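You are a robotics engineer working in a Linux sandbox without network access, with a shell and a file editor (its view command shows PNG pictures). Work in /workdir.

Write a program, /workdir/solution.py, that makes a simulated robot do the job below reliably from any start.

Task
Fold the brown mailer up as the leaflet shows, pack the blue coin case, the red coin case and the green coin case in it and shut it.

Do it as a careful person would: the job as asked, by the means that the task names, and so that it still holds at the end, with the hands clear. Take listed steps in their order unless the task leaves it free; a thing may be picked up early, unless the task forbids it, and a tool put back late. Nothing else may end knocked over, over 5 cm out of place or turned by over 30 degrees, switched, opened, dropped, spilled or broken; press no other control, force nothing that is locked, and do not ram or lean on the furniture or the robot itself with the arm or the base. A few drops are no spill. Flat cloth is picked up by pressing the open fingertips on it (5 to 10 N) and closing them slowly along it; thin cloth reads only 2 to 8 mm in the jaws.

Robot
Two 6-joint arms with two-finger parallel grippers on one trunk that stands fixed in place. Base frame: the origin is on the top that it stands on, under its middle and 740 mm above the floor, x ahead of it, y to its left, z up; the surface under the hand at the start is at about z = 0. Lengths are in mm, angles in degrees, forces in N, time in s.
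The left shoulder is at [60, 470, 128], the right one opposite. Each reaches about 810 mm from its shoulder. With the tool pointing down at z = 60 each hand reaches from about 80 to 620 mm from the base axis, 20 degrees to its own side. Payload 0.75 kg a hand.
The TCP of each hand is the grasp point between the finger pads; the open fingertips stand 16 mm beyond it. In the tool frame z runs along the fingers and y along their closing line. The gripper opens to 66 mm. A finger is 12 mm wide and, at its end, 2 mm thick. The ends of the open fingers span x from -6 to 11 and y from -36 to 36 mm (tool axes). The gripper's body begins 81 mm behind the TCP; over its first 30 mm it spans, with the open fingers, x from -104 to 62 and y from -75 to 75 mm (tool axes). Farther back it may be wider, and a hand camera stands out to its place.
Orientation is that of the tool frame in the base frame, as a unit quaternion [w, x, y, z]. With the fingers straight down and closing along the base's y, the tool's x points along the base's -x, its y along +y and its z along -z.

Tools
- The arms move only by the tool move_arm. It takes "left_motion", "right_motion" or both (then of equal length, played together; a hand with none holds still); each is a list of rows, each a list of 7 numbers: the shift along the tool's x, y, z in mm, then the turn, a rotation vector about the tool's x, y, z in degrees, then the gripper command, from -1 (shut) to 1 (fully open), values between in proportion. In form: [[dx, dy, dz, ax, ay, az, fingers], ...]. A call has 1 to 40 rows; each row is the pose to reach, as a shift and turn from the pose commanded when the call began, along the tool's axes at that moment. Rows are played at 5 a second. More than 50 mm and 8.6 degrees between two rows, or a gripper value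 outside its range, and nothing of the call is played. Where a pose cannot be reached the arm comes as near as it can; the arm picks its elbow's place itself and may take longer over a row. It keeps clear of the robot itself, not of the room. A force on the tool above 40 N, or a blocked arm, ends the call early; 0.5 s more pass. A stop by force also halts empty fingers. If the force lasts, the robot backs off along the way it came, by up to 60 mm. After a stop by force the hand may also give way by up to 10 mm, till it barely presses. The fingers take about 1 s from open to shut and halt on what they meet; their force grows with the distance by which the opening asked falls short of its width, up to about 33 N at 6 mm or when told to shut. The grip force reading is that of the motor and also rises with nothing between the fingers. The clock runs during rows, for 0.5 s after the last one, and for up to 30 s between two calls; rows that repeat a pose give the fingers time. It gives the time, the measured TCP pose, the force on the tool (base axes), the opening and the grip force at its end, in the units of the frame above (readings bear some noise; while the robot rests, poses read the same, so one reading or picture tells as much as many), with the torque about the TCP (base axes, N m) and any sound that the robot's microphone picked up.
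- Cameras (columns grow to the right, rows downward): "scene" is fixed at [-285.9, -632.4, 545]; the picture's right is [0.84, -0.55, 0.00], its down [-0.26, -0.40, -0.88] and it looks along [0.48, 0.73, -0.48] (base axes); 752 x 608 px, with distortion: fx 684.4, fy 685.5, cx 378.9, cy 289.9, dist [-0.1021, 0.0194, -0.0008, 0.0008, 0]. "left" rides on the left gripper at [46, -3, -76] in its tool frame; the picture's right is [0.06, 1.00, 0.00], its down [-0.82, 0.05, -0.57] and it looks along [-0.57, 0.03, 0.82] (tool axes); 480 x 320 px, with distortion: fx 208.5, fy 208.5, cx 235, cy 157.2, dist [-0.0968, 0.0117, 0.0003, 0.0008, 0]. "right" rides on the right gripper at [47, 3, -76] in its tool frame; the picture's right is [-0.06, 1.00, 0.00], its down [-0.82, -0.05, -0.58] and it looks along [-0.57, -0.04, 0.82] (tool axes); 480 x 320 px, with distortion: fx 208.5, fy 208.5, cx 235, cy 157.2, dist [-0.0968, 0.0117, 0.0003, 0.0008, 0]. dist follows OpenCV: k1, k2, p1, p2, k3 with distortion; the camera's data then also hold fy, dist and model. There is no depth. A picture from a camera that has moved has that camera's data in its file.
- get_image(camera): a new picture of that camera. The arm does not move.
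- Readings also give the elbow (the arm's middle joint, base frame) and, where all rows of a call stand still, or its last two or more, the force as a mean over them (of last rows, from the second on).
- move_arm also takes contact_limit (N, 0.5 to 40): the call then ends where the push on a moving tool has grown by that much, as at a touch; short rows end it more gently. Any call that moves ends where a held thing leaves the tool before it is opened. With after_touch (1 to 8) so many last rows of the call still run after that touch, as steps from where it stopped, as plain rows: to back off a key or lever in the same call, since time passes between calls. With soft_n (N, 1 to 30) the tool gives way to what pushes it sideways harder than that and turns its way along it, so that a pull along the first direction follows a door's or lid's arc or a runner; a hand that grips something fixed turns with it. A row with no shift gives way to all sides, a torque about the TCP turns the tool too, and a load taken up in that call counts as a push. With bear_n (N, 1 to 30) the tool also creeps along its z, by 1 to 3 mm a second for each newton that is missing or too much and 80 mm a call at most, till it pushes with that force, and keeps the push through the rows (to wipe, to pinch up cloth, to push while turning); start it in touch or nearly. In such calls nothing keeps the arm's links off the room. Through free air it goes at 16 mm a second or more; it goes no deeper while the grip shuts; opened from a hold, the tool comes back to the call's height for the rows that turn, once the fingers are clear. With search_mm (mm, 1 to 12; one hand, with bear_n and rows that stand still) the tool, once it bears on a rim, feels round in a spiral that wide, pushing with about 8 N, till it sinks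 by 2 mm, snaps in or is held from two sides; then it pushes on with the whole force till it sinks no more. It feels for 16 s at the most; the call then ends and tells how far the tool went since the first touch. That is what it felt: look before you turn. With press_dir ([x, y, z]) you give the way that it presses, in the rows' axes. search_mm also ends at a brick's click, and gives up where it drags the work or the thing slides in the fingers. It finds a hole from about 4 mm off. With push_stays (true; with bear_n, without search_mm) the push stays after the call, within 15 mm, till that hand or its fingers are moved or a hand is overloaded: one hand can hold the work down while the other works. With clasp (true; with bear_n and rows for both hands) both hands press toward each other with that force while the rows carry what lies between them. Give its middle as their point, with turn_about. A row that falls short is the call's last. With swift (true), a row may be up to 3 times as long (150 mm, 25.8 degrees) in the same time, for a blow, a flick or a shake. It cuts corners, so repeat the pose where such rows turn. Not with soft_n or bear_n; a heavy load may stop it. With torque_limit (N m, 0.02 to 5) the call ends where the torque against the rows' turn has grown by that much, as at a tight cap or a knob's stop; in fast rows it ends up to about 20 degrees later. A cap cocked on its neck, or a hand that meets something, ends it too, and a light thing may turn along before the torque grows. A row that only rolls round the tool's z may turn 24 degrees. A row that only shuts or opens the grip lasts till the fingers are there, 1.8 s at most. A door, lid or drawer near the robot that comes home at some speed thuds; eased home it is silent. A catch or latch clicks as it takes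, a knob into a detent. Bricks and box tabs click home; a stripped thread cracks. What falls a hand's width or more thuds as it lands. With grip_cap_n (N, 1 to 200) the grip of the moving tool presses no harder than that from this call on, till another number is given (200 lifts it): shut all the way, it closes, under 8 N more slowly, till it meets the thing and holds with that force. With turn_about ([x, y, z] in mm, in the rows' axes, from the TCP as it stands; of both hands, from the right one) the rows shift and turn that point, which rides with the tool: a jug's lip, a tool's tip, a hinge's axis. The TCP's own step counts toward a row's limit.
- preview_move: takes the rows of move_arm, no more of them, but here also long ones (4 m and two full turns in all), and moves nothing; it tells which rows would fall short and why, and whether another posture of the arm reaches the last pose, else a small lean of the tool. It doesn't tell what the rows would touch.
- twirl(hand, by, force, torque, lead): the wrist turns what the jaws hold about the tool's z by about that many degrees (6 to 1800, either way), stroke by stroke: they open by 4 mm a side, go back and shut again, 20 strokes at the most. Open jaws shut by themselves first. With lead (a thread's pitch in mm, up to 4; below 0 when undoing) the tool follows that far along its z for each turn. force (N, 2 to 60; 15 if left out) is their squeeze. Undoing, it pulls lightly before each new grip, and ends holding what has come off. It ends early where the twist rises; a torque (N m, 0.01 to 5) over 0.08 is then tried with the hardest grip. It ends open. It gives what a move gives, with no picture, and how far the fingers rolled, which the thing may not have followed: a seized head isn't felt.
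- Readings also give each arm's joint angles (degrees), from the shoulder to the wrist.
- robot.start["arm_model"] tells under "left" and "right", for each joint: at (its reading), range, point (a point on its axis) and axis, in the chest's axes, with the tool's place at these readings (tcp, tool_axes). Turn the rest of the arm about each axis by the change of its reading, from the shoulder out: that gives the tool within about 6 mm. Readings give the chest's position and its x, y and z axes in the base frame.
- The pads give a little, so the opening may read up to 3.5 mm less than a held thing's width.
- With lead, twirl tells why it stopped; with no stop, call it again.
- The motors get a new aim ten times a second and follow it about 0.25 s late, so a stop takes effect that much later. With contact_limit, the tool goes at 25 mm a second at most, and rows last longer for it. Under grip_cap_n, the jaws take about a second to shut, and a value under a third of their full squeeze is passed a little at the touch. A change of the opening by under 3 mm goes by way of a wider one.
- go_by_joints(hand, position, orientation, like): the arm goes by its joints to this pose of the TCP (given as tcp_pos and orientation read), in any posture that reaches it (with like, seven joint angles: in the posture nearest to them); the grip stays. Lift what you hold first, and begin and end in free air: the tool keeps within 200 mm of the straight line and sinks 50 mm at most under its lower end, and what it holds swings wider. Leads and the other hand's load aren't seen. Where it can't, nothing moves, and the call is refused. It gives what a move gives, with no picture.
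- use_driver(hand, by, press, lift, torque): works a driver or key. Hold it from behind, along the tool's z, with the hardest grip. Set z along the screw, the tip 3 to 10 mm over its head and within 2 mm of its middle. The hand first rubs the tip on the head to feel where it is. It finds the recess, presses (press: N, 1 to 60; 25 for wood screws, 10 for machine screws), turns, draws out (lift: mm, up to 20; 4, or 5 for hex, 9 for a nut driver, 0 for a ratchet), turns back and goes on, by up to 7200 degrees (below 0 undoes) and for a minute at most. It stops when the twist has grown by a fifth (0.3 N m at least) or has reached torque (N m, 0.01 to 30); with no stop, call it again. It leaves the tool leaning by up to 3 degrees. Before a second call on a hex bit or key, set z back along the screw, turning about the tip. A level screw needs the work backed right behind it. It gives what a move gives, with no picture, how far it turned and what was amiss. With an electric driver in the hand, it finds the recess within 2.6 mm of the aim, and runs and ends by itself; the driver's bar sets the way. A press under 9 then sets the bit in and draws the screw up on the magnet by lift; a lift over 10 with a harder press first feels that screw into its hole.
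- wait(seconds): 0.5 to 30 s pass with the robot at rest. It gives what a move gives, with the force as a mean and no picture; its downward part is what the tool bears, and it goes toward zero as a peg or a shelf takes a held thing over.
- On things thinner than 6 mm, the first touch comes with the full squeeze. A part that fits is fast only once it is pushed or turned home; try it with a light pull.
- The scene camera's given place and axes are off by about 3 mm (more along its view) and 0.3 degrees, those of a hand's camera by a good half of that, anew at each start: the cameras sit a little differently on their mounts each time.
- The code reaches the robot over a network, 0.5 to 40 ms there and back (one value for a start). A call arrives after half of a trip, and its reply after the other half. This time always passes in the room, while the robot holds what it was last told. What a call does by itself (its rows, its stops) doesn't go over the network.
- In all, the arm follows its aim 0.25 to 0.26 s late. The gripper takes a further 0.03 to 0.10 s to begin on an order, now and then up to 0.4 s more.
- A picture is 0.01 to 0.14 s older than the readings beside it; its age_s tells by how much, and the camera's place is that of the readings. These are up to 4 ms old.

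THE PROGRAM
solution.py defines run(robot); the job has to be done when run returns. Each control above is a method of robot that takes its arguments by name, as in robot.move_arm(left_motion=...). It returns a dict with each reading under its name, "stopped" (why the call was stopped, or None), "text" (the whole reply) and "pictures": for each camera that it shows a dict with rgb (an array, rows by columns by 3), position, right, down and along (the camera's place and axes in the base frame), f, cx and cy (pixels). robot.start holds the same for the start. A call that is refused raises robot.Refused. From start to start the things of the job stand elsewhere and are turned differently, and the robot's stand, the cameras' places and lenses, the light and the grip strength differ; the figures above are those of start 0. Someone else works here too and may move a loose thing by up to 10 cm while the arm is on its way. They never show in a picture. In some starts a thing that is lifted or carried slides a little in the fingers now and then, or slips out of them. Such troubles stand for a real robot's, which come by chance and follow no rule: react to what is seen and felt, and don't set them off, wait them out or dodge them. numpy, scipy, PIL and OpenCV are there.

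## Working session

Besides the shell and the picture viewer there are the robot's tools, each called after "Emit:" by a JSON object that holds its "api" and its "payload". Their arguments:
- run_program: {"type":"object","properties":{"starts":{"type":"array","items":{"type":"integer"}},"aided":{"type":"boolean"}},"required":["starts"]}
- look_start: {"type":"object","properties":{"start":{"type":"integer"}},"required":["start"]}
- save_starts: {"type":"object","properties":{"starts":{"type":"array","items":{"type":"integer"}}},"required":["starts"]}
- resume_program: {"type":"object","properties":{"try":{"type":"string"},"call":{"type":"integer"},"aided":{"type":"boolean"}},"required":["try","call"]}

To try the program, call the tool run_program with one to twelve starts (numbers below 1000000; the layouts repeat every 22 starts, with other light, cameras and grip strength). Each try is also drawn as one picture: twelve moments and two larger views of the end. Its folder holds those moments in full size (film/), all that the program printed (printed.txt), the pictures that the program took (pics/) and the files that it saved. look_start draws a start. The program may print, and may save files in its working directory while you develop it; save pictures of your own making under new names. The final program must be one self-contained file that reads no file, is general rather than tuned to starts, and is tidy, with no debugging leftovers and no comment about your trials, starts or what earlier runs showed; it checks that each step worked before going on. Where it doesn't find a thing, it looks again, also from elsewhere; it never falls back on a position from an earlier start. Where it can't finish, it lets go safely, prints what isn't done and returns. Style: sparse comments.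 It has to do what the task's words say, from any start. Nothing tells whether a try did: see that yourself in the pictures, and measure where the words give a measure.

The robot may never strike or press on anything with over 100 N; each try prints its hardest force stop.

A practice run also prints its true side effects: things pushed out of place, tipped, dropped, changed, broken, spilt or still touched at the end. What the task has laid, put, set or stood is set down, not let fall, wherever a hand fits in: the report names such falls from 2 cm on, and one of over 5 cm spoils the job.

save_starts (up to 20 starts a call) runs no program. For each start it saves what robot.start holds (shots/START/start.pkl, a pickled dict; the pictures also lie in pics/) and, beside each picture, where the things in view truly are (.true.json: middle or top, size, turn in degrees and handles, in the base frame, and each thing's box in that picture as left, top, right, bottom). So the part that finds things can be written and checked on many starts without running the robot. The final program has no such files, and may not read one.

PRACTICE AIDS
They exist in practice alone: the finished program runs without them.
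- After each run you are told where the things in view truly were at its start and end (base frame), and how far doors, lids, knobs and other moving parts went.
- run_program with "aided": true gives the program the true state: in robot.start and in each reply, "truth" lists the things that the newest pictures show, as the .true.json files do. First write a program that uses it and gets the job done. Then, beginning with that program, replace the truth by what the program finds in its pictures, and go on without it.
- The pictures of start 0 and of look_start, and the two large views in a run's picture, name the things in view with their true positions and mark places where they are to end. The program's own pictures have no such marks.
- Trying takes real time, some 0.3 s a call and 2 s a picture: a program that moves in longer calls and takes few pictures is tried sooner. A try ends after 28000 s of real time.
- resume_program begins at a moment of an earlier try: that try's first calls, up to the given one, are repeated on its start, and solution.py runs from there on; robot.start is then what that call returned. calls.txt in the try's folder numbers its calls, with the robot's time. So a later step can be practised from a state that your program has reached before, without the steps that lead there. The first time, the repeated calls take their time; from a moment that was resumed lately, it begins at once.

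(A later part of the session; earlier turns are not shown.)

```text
truly, at the end (base frame, mm): brown mailer middle [199.0, 120.0, 2.0], turned -110.0 degrees; brown mailer back wall middle [251.0, 101.0, 31.0], turned to 89.4 degrees (shut 90.0, open 0.0); brown mailer lid middle [201.0, 119.0, 59.0], turned to 91.0 degrees (shut 90.0, open 0.0); brown mailer tuck flap middle [150.0, 138.0, 33.0], turned to 88.1 degrees (shut 90.0, open 0.0); brown mailer front wall middle [145.0, 139.0, 30.0], turned to 86.7 degrees (shut 90.0, open 0.0); brown mailer right lid wing middle [174.0, 45.0, 38.0], turned to 98.4 degrees (shut 90.0, open 0.0); brown mailer right wall top middle [169.0, 35.0, 60.0], turned to 81.0 degrees (shut 90.0, open 0.0); brown mailer right inner wall middle [170.0, 39.0, 32.0], turned to 98.2 degrees (shut 90.0, open 0.0); brown mailer left wall top middle [229.0, 205.0, 60.0], turned to 81.9 degrees (shut 90.0, open 0.0); brown mailer right outer wall middle [167.0, 32.0, 31.0], turned to 89.6 degrees (shut 90.0, open 0.0); brown mailer right front ear middle [138.0, 46.0, 31.0], turned to 89.5 degrees (shut 90.0, open 0.0); brown mailer left inner wall middle [228.0, 201.0, 32.0], turned to 97.3 degrees (shut 90.0, open 0.0); brown mailer left outer wall middle [230.0, 208.0, 31.0], turned to 89.6 degrees (shut 90.0, open 0.0); red cloth middle [432.0, 230.0, 10.0], its own corners [[387.0, 423.0, 1.0], [374.0, 37.0, 1.0], [503.0, 37.0, 1.0], [478.0, 425.0, 2.0]], 41% lying open; brown tray middle [460.0, -130.0, 15.0], turned -90.0 degrees; grey goods tray middle [141.0, -157.0, 6.0], turned -92.0 degrees
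truly, parts that move: brown mailer right inner wall turns from 90 (shut) to 0 (open) degrees: 0 at the start, 0 to 116.2 on the way, 98.2 at the end; brown mailer right wall top turns from 90 (shut) to 0 (open) degrees: 0 at the start, 0 to 92.5 on the way, 81 at the end; brown mailer right outer wall turns from 90 (shut) to 0 (open) degrees: -0 at the start, -0.7 to 90.5 on the way, 89.6 at the end; brown mailer right back ear turns from 90 (shut) to 0 (open) degrees: 0 at the start, -27.8 to 157 on the way, 89.5 at the end; brown mailer right lid wing turns from 90 (shut) to 0 (open) degrees: 0 at the start, 0 to 170 on the way, 98.4 at the end; brown mailer tuck flap turns from 90 (shut) to 0 (open) degrees: -0 at the start, -0 to 112.2 on the way, 88.1 at the end; brown mailer front wall turns from 90 (shut) to 0 (open) degrees: 0 at the start, 0 to 139 on the way, 86.7 at the end; brown mailer back wall turns from 90 (shut) to 0 (open) degrees: -0 at the start, -0 to 148.1 on the way, 89.4 at the end
Letting go: the blue coin case is not where it was.
Letting go: the right hand did not get hold.

start 57: the program ran to its end; ended at 519 s after 329 calls; force stops 0; side effects: none; picture: runs/061_start57/film.png
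truly, at the start (base frame, mm): brown mailer middle [93.0, 196.0, 2.0], turned -73.0 degrees; red coin case middle [144.0, -266.0, 12.0], turned 47.0 degrees; green coin case middle [78.0, -213.0, 12.0], turned 58.0 degrees; red cloth middle [432.0, 130.0, 10.0], its own corners [[387.0, 323.0, 1.0], [374.0, -63.0, 1.0], [503.0, -63.0, 1.0], [478.0, 325.0, 2.0]], 41% lying open; brown mailer right lid wing middle [284.0, 146.0, 2.0], turned to 0.0 degrees (shut 90.0, open 0.0); brown tray middle [460.0, -230.0, 15.0], turned -90.0 degrees; ring light middle [465.0, -480.0, 126.0], turned -90.0 degrees; brown mailer right back ear middle [205.0, 111.0, 2.0], turned to 0.0 degrees (shut 90.0, open 0.0); leaflet middle [607.0, 104.0, 133.0], turned -90.0 degrees; brown mailer tuck flap middle [329.0, 268.0, 2.0], turned to -0.0 degrees (shut 90.0, open 0.0); brown mailer lid middle [253.0, 245.0, 2.0], turned to -0.0 degrees (shut 90.0, open 0.0); brown mailer right inner wall middle [147.0, 18.0, 2.0], turned to 0.0 degrees (shut 90.0, open 0.0); brown mailer right wall top middle [138.0, 48.0, 2.0], turned to 0.0 degrees (shut 90.0, open 0.0); brown mailer right outer wall middle [128.0, 79.0, 2.0], turned to -0.0 degrees (shut 90.0, open 0.0); yellow plug middle [248.0, -456.0, 6.0], turned 0.0 degrees; brown mailer back wall middle [174.0, 221.0, 2.0], turned to -0.0 degrees (shut 90.0, open 0.0)
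truly, at the end (base frame, mm): brown mailer middle [200.0, 124.0, 2.0], turned -109.0 degrees; brown mailer back wall middle [253.0, 106.0, 31.0], turned to 89.5 degrees (shut 90.0, open 0.0); brown mailer lid middle [202.0, 124.0, 59.0], turned to 90.9 degrees (shut 90.0, open 0.0); brown mailer tuck flap middle [151.0, 141.0, 33.0], turned to 88.2 degrees (shut 90.0, open 0.0); brown mailer right lid wing middle [176.0, 49.0, 38.0], turned to 99.2 degrees (shut 90.0, open 0.0); brown mailer front wall middle [146.0, 143.0, 30.0], turned to 86.2 degrees (shut 90.0, open 0.0); brown mailer right wall top middle [171.0, 39.0, 60.0], turned to 80.3 degrees (shut 90.0, open 0.0); brown mailer right inner wall middle [173.0, 43.0, 32.0], turned to 98.9 degrees (shut 90.0, open 0.0); brown mailer right outer wall middle [170.0, 36.0, 31.0], turned to 89.6 degrees (shut 90.0, open 0.0); brown mailer left wall top middle [229.0, 210.0, 60.0], turned to 81.9 degrees (shut 90.0, open 0.0); brown mailer right front ear middle [140.0, 50.0, 31.0], turned to 89.5 degrees (shut 90.0, open 0.0); brown mailer left inner wall middle [228.0, 206.0, 32.0], turned to 97.3 degrees (shut 90.0, open 0.0); red cloth middle [432.0, 130.0, 10.0], its own corners [[387.0, 323.0, 1.0], [374.0, -63.0, 1.0], [503.0, -63.0, 1.0], [478.0, 325.0, 2.0]], 41% lying open; brown mailer left outer wall middle [231.0, 213.0, 31.0], turned to 89.6 degrees (shut 90.0, open 0.0); leaflet middle [607.0, 104.0, 133.0], turned -90.0 degrees; brown tray middle [460.0, -230.0, 15.0], turned -90.0 degrees
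truly, parts that move: brown mailer right lid wing turns from 90 (shut) to 0 (open) degrees: 0 at the start, 0 to 172 on the way, 99.2 at the end; brown mailer right back ear turns from 90 (shut) to 0 (open) degrees: 0 at the start, -29 to 156.6 on the way, 89.5 at the end; brown mailer tuck flap turns from 90 (shut) to 0 (open) degrees: -0 at the start, -0 to 111.4 on the way, 88.2 at the end; brown mailer lid turns from 90 (shut) to 0 (open) degrees: -0 at the start, -0.1 to 90.9 on the way, 90.9 at the end; brown mailer right inner wall turns from 90 (shut) to 0 (open) degrees: 0 at the start, 0 to 119 on the way, 98.9 at the end; brown mailer right wall top turns from 90 (shut) to 0 (open) degrees: 0 at the start, 0 to 94.1 on the way, 80.3 at the end; brown mailer right outer wall turns from 90 (shut) to 0 (open) degrees: -0 at the start, -0.1 to 90.5 on the way, 89.6 at the end; brown mailer back wall turns from 90 (shut) to 0 (open) degrees: -0 at the start, -0 to 148.6 on the way, 89.5 at the end

start 58: the program ran to its end; ended at 468 s after 302 calls; force stops 0; side effects: none; picture: runs/061_start58/film.png
truly, at the start (base frame, mm): brown mailer middle [58.0, 242.0, 2.0], turned -54.0 degrees; blue coin case middle [213.0, -137.0, 12.0], turned 98.0 degrees; red coin case middle [128.0, -144.0, 12.0], turned 90.0 degrees; green coin case middle [44.0, -151.0, 12.0], turned 101.0 degrees; microphone middle [465.0, -480.0, 96.0], turned -90.0 degrees; ring light middle [465.0, -380.0, 126.0], turned -90.0 degrees; red plug middle [336.0, -479.0, 6.0], turned 0.0 degrees; red plug middle [290.0, -479.0, 6.0], turned 0.0 degrees; yellow lead middle [225.0, -482.0, 3.0]; full nickel tube middle [415.0, 512.0, 42.0], turned 90.0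 degrees; full nickel tube middle [415.0, 575.0, 42.0], turned 90.0 degrees; white push cap middle [350.0, 512.0, 7.0], turned 90.0 degrees; full nickel tube middle [415.0, 637.0, 42.0], turned 90.0 degrees; white push cap middle [350.0, 575.0, 7.0], turned 90.0 degrees; oak tube rack middle [490.0, 575.0, 18.0], turned -90.0 degrees; brown mailer tuck flap middle [258.0, 386.0, 2.0], turned to -0.0 degrees (shut 90.0, open 0.0)
truly, at the end (base frame, mm): green coin case middle [44.0, -151.0, 12.0], turned 101.0 degrees; brown mailer back wall middle [257.0, 105.0, 31.0], turned to 89.9 degrees (shut 90.0, open 0.0); brown mailer lid middle [205.0, 123.0, 60.0], turned to 89.8 degrees (shut 90.0, open 0.0); brown mailer tuck flap middle [154.0, 140.0, 34.0], turned to 89.1 degrees (shut 90.0, open 0.0); brown mailer front wall middle [149.0, 142.0, 30.0], turned to 85.4 degrees (shut 90.0, open 0.0); brown mailer right lid wing middle [179.0, 48.0, 39.0], turned to 98.2 degrees (shut 90.0, open 0.0); brown mailer right wall top middle [175.0, 38.0, 60.0], turned to 81.0 degrees (shut 90.0, open 0.0); brown mailer right inner wall middle [176.0, 41.0, 32.0], turned to 98.2 degrees (shut 90.0, open 0.0); brown mailer right outer wall middle [174.0, 35.0, 31.0], turned to 89.6 degrees (shut 90.0, open 0.0); brown mailer left wall top middle [233.0, 209.0, 60.0], turned to 82.4 degrees (shut 90.0, open 0.0); brown mailer right front ear middle [143.0, 49.0, 31.0], turned to 89.5 degrees (shut 90.0, open 0.0); brown mailer left inner wall middle [232.0, 205.0, 32.0], turned to 96.8 degrees (shut 90.0, open 0.0); brown mailer left outer wall middle [234.0, 212.0, 31.0], turned to 89.5 degrees (shut 90.0, open 0.0); red cloth middle [432.0, 230.0, 10.0], its own corners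 [[387.0, 423.0, 1.0], [374.0, 37.0, 1.0], [503.0, 37.0, 1.0], [478.0, 425.0, 2.0]], 41% lying open; brown tray middle [460.0, -130.0, 15.0], turned -90.0 degrees; grey goods tray middle [128.0, -144.0, 6.0], turned 95.0 degrees
truly, parts that move: brown mailer tuck flap turns from 90 (shut) to 0 (open) degrees: -0 at the start, -0 to 108.8 on the way, 89.1 at the end; brown mailer right inner wall turns from 90 (shut) to 0 (open) degrees: 0 at the start, 0 to 111.8 on the way, 98.2 at the end; brown mailer right wall top turns from 90 (shut) to 0 (open) degrees: 0 at the start, 0 to 92 on the way, 81 at the end; brown mailer right outer wall turns from 90 (shut) to 0 (open) degrees: -0 at the start, -0.4 to 90.6 on the way, 89.6 at the end; brown mailer right front ear turns from 90 (shut) to 0 (open) degrees: -0 at the start, -11.4 to 167.6 on the way, 89.5 at the end; brown mailer back wall turns from 90 (shut) to 0 (open) degrees: -0 at the start, -0.1 to 147.6 on the way, 89.9 at the end; brown mailer right back ear turns from 90 (shut) to 0 (open) degrees: 0 at the start, -27.8 to 152.5 on the way, 89.5 at the end; brown mailer front wall turns from 90 (shut) to 0 (open) degrees: 0 at the start, 0 to 140.3 on the way, 85.4 at the end

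start 59: the program ran to its end; ended at 534 s after 341 calls; force stops 0; side effects: none; picture: runs/061_start59/film.png
truly, at the start (base frame, mm): brown mailer middle [59.0, 179.0, 2.0], turned -101.0 degrees; blue coin case middle [59.0, -228.0, 12.0], turned -98.0 degrees; brown mailer inside top [63.0, 178.0, 3.0], turned -101.0 degrees; red coin case middle [142.0, -244.0, 12.0], turned -106.0 degrees; green coin case middle [226.0, -259.0, 12.0], turned -95.0 degrees; brown mailer right lid wing middle [204.0, 45.0, 2.0], turned to 0.0 degrees (shut 90.0, open 0.0); brown mailer tuck flap middle [301.0, 130.0, 2.0], turned to -0.0 degrees (shut 90.0, open 0.0); brown mailer lid middle [223.0, 146.0, 2.0], turned to -0.0 degrees (shut 90.0, open 0.0); brown mailer right back ear middle [118.0, 51.0, 2.0], turned to 0.0 degrees (shut 90.0, open 0.0); red cloth middle [432.0, 130.0, 10.0], its own corners [[387.0, 323.0, 1.0], [374.0, -62.0, 1.0], [503.0, -63.0, 1.0], [478.0, 325.0, 2.0]], 41% lying open; brown mailer back wall middle [142.0, 162.0, 2.0], turned to -0.0 degrees (shut 90.0, open 0.0); ring light middle [465.0, -480.0, 126.0], turned -90.0 degrees; brown tray middle [460.0, -230.0, 15.0], turned -90.0 degrees; yellow plug middle [248.0, -456.0, 6.0], turned 0.0 degrees; brown mailer left lid wing middle [244.0, 247.0, 2.0], turned to 0.0 degrees (shut 90.0, open 0.0); grey goods tray middle [142.0, -244.0, 6.0], turned -101.0 degrees
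truly, at the end (base frame, mm): brown mailer middle [208.0, 131.0, 2.0], turned -108.0 degrees; brown mailer back wall middle [261.0, 114.0, 31.0], turned to 89.4 degrees (shut 90.0, open 0.0); brown mailer lid middle [210.0, 131.0, 59.0], turned to 91.0 degrees (shut 90.0, open 0.0); brown mailer tuck flap middle [158.0, 147.0, 33.0], turned to 88.1 degrees (shut 90.0, open 0.0); brown mailer right lid wing middle [185.0, 56.0, 38.0], turned to 99.7 degrees (shut 90.0, open 0.0); brown mailer right wall top middle [180.0, 46.0, 60.0], turned to 82.9 degrees (shut 90.0, open 0.0); brown mailer front wall middle [154.0, 149.0, 30.0], turned to 86.7 degrees (shut 90.0, open 0.0); brown mailer right inner wall middle [182.0, 49.0, 32.0], turned to 96.3 degrees (shut 90.0, open 0.0); brown mailer right outer wall middle [179.0, 42.0, 31.0], turned to 89.5 degrees (shut 90.0, open 0.0); brown mailer left wall top middle [236.0, 217.0, 60.0], turned to 82.9 degrees (shut 90.0, open 0.0); red cloth middle [432.0, 130.0, 10.0], its own corners [[387.0, 323.0, 1.0], [374.0, -62.0, 1.0], [503.0, -63.0, 1.0], [478.0, 325.0, 2.0]], 41% lying open; brown mailer right front ear middle [149.0, 56.0, 31.0], turned to 89.5 degrees (shut 90.0, open 0.0); brown mailer left inner wall middle [234.0, 214.0, 32.0], turned to 96.3 degrees (shut 90.0, open 0.0); brown mailer left outer wall middle [237.0, 220.0, 31.0], turned to 89.5 degrees (shut 90.0, open 0.0); leaflet middle [619.0, 138.0, 133.0], turned -93.0 degrees; brown tray middle [460.0, -230.0, 15.0], turned -90.0 degrees
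truly, parts that move: brown mailer right lid wing turns from 90 (shut) to 0 (open) degrees: 0 at the start, 0 to 172 on the way, 99.7 at the end; brown mailer tuck flap turns from 90 (shut) to 0 (open) degrees: -0 at the start, -0 to 108.6 on the way, 88.1 at the end; brown mailer lid turns from 90 (shut) to 0 (open) degrees: -0 at the start, -0.1 to 91 on the way, 91 at the end; brown mailer right back ear turns from 90 (shut) to 0 (open) degrees: 0 at the start, -28.8 to 150.5 on the way, 89.5 at the end; brown mailer back wall turns from 90 (shut) to 0 (open) degrees: -0 at the start, -0 to 148.5 on the way, 89.4 at the end; brown mailer left lid wing turns from 90 (shut) to 0 (open) degrees: 0 at the start, 0 to 172 on the way, 98.7 at the end; brown mailer right inner wall turns from 90 (shut) to 0 (open) degrees: 0 at the start, 0 to 118.1 on the way, 96.3 at the end; brown mailer right outer wall turns from 90 (shut) to 0 (open) degrees: -0 at the start, -0.2 to 90.6 on the way, 89.5 at the end
Letting go: the right hand did not get hold.

start 61: the program ran to its end; ended at 566 s after 378 calls; force stops 0; side effects: none; picture: runs/061_start61/film.png
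truly, at the start (base frame, mm): brown mailer middle [136.0, 144.0, 2.0], turned -104.0 degrees; blue coin case middle [247.0, -248.0, 12.0], turned 97.0 degrees; brown mailer inside top [140.0, 143.0, 3.0], turned -104.0 degrees; red coin case middle [162.0, -253.0, 12.0], turned 89.0 degrees; green coin case middle [77.0, -258.0, 12.0], turned 100.0 degrees; brown mailer tuck flap middle [376.0, 86.0, 3.0], turned to 0.1 degrees (shut 90.0, open 0.0); red cloth middle [432.0, 80.0, 10.0], its own corners [[387.0, 273.0, 1.0], [374.0, -113.0, 1.0], [503.0, -113.0, 1.0], [478.0, 275.0, 2.0]], 41% lying open; brown mailer lid middle [299.0, 105.0, 2.0], turned to 0.4 degrees (shut 90.0, open 0.0); brown mailer right lid wing middle [276.0, 4.0, 2.0], turned to -0.0 degrees (shut 90.0, open 0.0); brown mailer back wall middle [219.0, 124.0, 2.0], turned to 0.2 degrees (shut 90.0, open 0.0); brown mailer left lid wing middle [324.0, 205.0, 2.0], turned to -0.0 degrees (shut 90.0, open 0.0); brown mailer right back ear middle [190.0, 13.0, 2.0], turned to -0.0 degrees (shut 90.0, open 0.0); leaflet middle [621.0, 97.0, 133.0], turned -87.0 degrees; brown mailer left back ear middle [244.0, 236.0, 2.0], turned to -0.0 degrees (shut 90.0, open 0.0); brown mailer right outer wall middle [108.0, 25.0, 2.0], turned to 0.0 degrees (shut 90.0, open 0.0); brown mailer right wall top middle [100.0, -7.0, 2.0], turned to -0.0 degrees (shut 90.0, open 0.0)
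truly, at the end (base frame, mm): brown mailer back wall middle [255.0, 110.0, 31.0], turned to 89.8 degrees (shut 90.0, open 0.0); brown mailer lid middle [203.0, 127.0, 59.0], turned to 90.7 degrees (shut 90.0, open 0.0); brown mailer tuck flap middle [152.0, 144.0, 33.0], turned to 88.4 degrees (shut 90.0, open 0.0); brown mailer front wall middle [147.0, 145.0, 30.0], turned to 85.5 degrees (shut 90.0, open 0.0); brown mailer right lid wing middle [178.0, 52.0, 38.0], turned to 99.4 degrees (shut 90.0, open 0.0); brown mailer right wall top middle [174.0, 42.0, 60.0], turned to 81.3 degrees (shut 90.0, open 0.0); brown mailer right inner wall middle [175.0, 45.0, 32.0], turned to 97.9 degrees (shut 90.0, open 0.0); brown mailer left wall top middle [230.0, 213.0, 60.0], turned to 81.6 degrees (shut 90.0, open 0.0); brown mailer right outer wall middle [173.0, 39.0, 31.0], turned to 89.6 degrees (shut 90.0, open 0.0); brown mailer right front ear middle [142.0, 52.0, 31.0], turned to 89.5 degrees (shut 90.0, open 0.0); red cloth middle [447.0, 80.0, 10.0], its own corners [[366.0, 247.0, 1.0], [342.0, -83.0, 1.0], [500.0, -113.0, 1.0], [487.0, 274.0, 2.0]], 45% lying open; brown mailer left inner wall middle [229.0, 210.0, 32.0], turned to 97.6 degrees (shut 90.0, open 0.0); brown mailer left outer wall middle [231.0, 216.0, 31.0], turned to 89.6 degrees (shut 90.0, open 0.0); white push cap middle [350.0, 362.0, 7.0], turned 90.0 degrees; leaflet middle [621.0, 97.0, 133.0], turned -87.0 degrees; full nickel tube middle [415.0, 362.0, 42.0], turned 90.0 degrees
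truly, parts that move: brown mailer tuck flap turns from 90 (shut) to 0 (open) degrees: 0.1 at the start, -0.2 to 107.7 on the way, 88.4 at the end; brown mailer lid turns from 90 (shut) to 0 (open) degrees: 0.4 at the start, -0.1 to 90.7 on the way, 90.7 at the end; brown mailer right lid wing turns from 90 (shut) to 0 (open) degrees: -0 at the start, -0 to 171.7 on the way, 99.4 at the end; brown mailer back wall turns from 90 (shut) to 0 (open) degrees: 0.2 at the start, 0 to 147.9 on the way, 89.8 at the end; brown mailer left lid wing turns from 90 (shut) to 0 (open) degrees: -0 at the start, -0 to 171.5 on the way, 99.3 at the end; brown mailer right back ear turns from 90 (shut) to 0 (open) degrees: -0 at the start, -27.8 to 157.1 on the way, 89.5 at the end; brown mailer left back ear turns from 90 (shut) to 0 (open) degrees: -0 at the start, -11.7 to 158.1 on the way, 89.5 at the end; brown mailer right outer wall turns from 90 (shut) to 0 (open) degrees: 0 at the start, -1.3 to 90.5 on the way, 89.6 at the end
Letting go: the right hand did not get hold.

start 62: the program ran to its end; ended at 516 s after 340 calls; force stops 1, the hardest at 40 N; side effects: none; picture: runs/061_start62/film.png
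truly, at the start (base frame, mm): brown mailer middle [63.0, 230.0, 2.0], turned -103.0 degrees; blue coin case middle [149.0, -64.0, 12.0], turned -153.0 degrees; brown mailer inside top [67.0, 229.0, 3.0], turned -103.0 degrees; red coin case middle [184.0, -141.0, 12.0], turned -161.0 degrees; green coin case middle [218.0, -219.0, 12.0], turned -150.0 degrees; brown tray middle [460.0, -130.0, 15.0], turned -90.0 degrees; brown mailer left lid wing middle [250.0, 292.0, 2.0], turned to 0.0 degrees (shut 90.0, open 0.0); brown mailer right lid wing middle [203.0, 91.0, 2.0], turned to 0.0 degrees (shut 90.0, open 0.0); brown mailer tuck flap middle [303.0, 174.0, 2.0], turned to -0.0 degrees (shut 90.0, open 0.0); brown mailer left back ear middle [170.0, 322.0, 2.0], turned to 0.0 degrees (shut 90.0, open 0.0); grey goods tray middle [184.0, -141.0, 6.0], turned -156.0 degrees; red cloth middle [432.0, 230.0, 10.0], its own corners [[387.0, 423.0, 1.0], [374.0, 38.0, 1.0], [503.0, 37.0, 1.0], [478.0, 425.0, 2.0]], 41% lying open; brown mailer lid middle [226.0, 192.0, 2.0], turned to -0.0 degrees (shut 90.0, open 0.0); full nickel tube middle [415.0, 513.0, 42.0], turned 90.0 degrees; white push cap middle [350.0, 513.0, 7.0], turned 90.0 degrees; brown mailer back wall middle [145.0, 211.0, 2.0], turned to -0.0 degrees (shut 90.0, open 0.0)
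truly, at the end (base frame, mm): brown mailer middle [204.0, 122.0, 2.0], turned -110.0 degrees; brown mailer back wall middle [257.0, 102.0, 31.0], turned to 89.2 degrees (shut 90.0, open 0.0); brown mailer lid middle [207.0, 121.0, 60.0], turned to 90.0 degrees (shut 90.0, open 0.0); brown mailer tuck flap middle [155.0, 140.0, 36.0], turned to 88.8 degrees (shut 90.0, open 0.0); brown mailer right lid wing middle [178.0, 47.0, 39.0], turned to 98.3 degrees (shut 90.0, open 0.0); brown mailer right wall top middle [173.0, 37.0, 60.0], turned to 78.7 degrees (shut 90.0, open 0.0); brown mailer front wall middle [150.0, 141.0, 30.0], turned to 85.9 degrees (shut 90.0, open 0.0); brown mailer right inner wall middle [175.0, 40.0, 32.0], turned to 100.4 degrees (shut 90.0, open 0.0); brown mailer right outer wall middle [172.0, 34.0, 31.0], turned to 89.6 degrees (shut 90.0, open 0.0); brown mailer left wall top middle [236.0, 206.0, 60.0], turned to 80.3 degrees (shut 90.0, open 0.0); brown mailer right front ear middle [142.0, 48.0, 31.0], turned to 89.5 degrees (shut 90.0, open 0.0); brown mailer left inner wall middle [234.0, 203.0, 32.0], turned to 98.9 degrees (shut 90.0, open 0.0); brown mailer left outer wall middle [237.0, 209.0, 31.0], turned to 89.6 degrees (shut 90.0, open 0.0); red cloth middle [432.0, 230.0, 10.0], its own corners [[387.0, 423.0, 1.0], [374.0, 38.0, 1.0], [503.0, 37.0, 1.0], [478.0, 425.0, 2.0]], 41% lying open; grey goods tray middle [203.0, -158.0, 6.0], turned -163.0 degrees; brown tray middle [460.0, -130.0, 15.0], turned -90.0 degrees
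truly, parts that move: brown mailer left lid wing turns from 90 (shut) to 0 (open) degrees: 0 at the start, 0 to 171.8 on the way, 99.4 at the end; brown mailer right lid wing turns from 90 (shut) to 0 (open) degrees: 0 at the start, 0 to 169.9 on the way, 98.3 at the end; brown mailer tuck flap turns from 90 (shut) to 0 (open) degrees: -0 at the start, -0 to 109.6 on the way, 88.8 at the end; brown mailer left back ear turns from 90 (shut) to 0 (open) degrees: 0 at the start, -12.2 to 164 on the way, 89.5 at the end; brown mailer lid turns from 90 (shut) to 0 (open) degrees: -0 at the start, -0 to 90 on the way, 90 at the end; brown mailer back wall turns from 90 (shut) to 0 (open) degrees: -0 at the start, -0 to 148.5 on the way, 89.2 at the end; brown mailer right back ear turns from 90 (shut) to 0 (open) degrees: 0 at the start, -28.8 to 152.4 on the way, 89.5 at the end; brown mailer front wall turns from 90 (shut) to 0 (open) degrees: 0 at the start, 0 to 143.9 on the way, 85.9 at the end
Letting go: stopped in row 4 (left hand): the force on the tool passed its limit at 40 N (the readings are from after the stop); the commanded pose is now the measured one.

start 63: the program ran to its end; ended at 537 s after 349 calls; force stops 0; side effects: none; picture: runs/061_start63/film.png
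truly, at the start (base frame, mm): brown mailer middle [86.0, 197.0, 2.0], turned -86.0 degrees; blue coin case middle [205.0, -269.0, 12.0], turned 69.0 degrees; red coin case middle [127.0, -235.0, 12.0], turned 61.0 degrees; green coin case middle [50.0, -200.0, 12.0], turned 72.0 degrees; red cloth middle [432.0, 130.0, 10.0], its own corners [[387.0, 323.0, 1.0], [374.0, -63.0, 1.0], [503.0, -63.0, 1.0], [478.0, 325.0, 2.0]], 41% lying open; brown mailer right lid wing middle [261.0, 106.0, 2.0], turned to 0.0 degrees (shut 90.0, open 0.0); brown mailer tuck flap middle [332.0, 214.0, 2.0], turned to -0.0 degrees (shut 90.0, open 0.0); brown mailer lid middle [253.0, 208.0, 2.0], turned to -0.0 degrees (shut 90.0, open 0.0); brown mailer right back ear middle [177.0, 89.0, 2.0], turned to 0.0 degrees (shut 90.0, open 0.0); brown mailer back wall middle [170.0, 203.0, 2.0], turned to -0.0 degrees (shut 90.0, open 0.0); leaflet middle [615.0, 163.0, 133.0], turned -92.0 degrees; brown mailer left lid wing middle [247.0, 311.0, 2.0], turned to 0.0 degrees (shut 90.0, open 0.0); brown tray middle [460.0, -230.0, 15.0], turned -90.0 degrees; brown mailer right outer wall middle [94.0, 75.0, 2.0], turned to -0.0 degrees (shut 90.0, open 0.0); brown mailer right wall top middle [96.0, 42.0, 2.0], turned to 0.0 degrees (shut 90.0, open 0.0); brown mailer right inner wall middle [99.0, 11.0, 2.0], turned to 0.0 degrees (shut 90.0, open 0.0)
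truly, at the end (base frame, mm): brown mailer middle [196.0, 122.0, 2.0], turned -110.0 degrees; green coin case middle [199.0, 123.0, 27.0], turned 72.0 degrees; brown mailer back wall middle [247.0, 103.0, 31.0], turned to 91.3 degrees (shut 90.0, open 0.0); brown mailer lid middle [196.0, 122.0, 60.0], turned to 87.7 degrees (shut 90.0, open 0.0); brown mailer tuck flap middle [146.0, 141.0, 36.0], turned to 91.6 degrees (shut 90.0, open 0.0); brown mailer front wall middle [143.0, 142.0, 30.0], turned to 87.4 degrees (shut 90.0, open 0.0); brown mailer right wall top middle [165.0, 38.0, 59.0], turned to 94.7 degrees (shut 90.0, open 0.0); brown mailer right lid wing middle [161.0, 28.0, 70.0], turned to -25.3 degrees (shut 90.0, open 0.0); brown mailer right outer wall middle [164.0, 35.0, 31.0], turned to 89.5 degrees (shut 90.0, open 0.0); brown mailer left wall top middle [227.0, 207.0, 60.0], turned to 80.2 degrees (shut 90.0, open 0.0); brown mailer right front ear middle [134.0, 49.0, 30.0], turned to 89.5 degrees (shut 90.0, open 0.0); brown mailer left inner wall middle [226.0, 203.0, 32.0], turned to 99.0 degrees (shut 90.0, open 0.0); brown mailer left outer wall middle [228.0, 210.0, 31.0], turned to 89.6 degrees (shut 90.0, open 0.0); red cloth middle [432.0, 130.0, 10.0], its own corners [[387.0, 323.0, 1.0], [374.0, -63.0, 1.0], [503.0, -63.0, 1.0], [478.0, 325.0, 2.0]], 41% lying open; leaflet middle [615.0, 163.0, 133.0], turned -92.0 degrees; brown tray middle [460.0, -230.0, 15.0], turned -90.0 degrees
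truly, parts that move: brown mailer right lid wing turns from 90 (shut) to 0 (open) degrees: 0 at the start, -25.3 to 16.6 on the way, -25.3 at the end; brown mailer tuck flap turns from 90 (shut) to 0 (open) degrees: -0 at the start, -0 to 116.2 on the way, 91.6 at the end; brown mailer lid turns from 90 (shut) to 0 (open) degrees: -0 at the start, -0 to 87.7 on the way, 87.7 at the end; brown mailer right back ear turns from 90 (shut) to 0 (open) degrees: 0 at the start, -23.1 to 151.2 on the way, 89.5 at the end; brown mailer back wall turns from 90 (shut) to 0 (open) degrees: -0 at the start, -0 to 146.1 on the way, 91.3 at the end; brown mailer left lid wing turns from 90 (shut) to 0 (open) degrees: 0 at the start, 0 to 171.9 on the way, 99.4 at the end; brown mailer right outer wall turns from 90 (shut) to 0 (open) degrees: -0 at the start, -0.6 to 90.6 on the way, 89.5 at the end; brown mailer right wall top turns from 90 (shut) to 0 (open) degrees: 0 at the start, 0 to 94.7 on the way, 94.7 at the end
Letting go: the left hand did not get hold.
```

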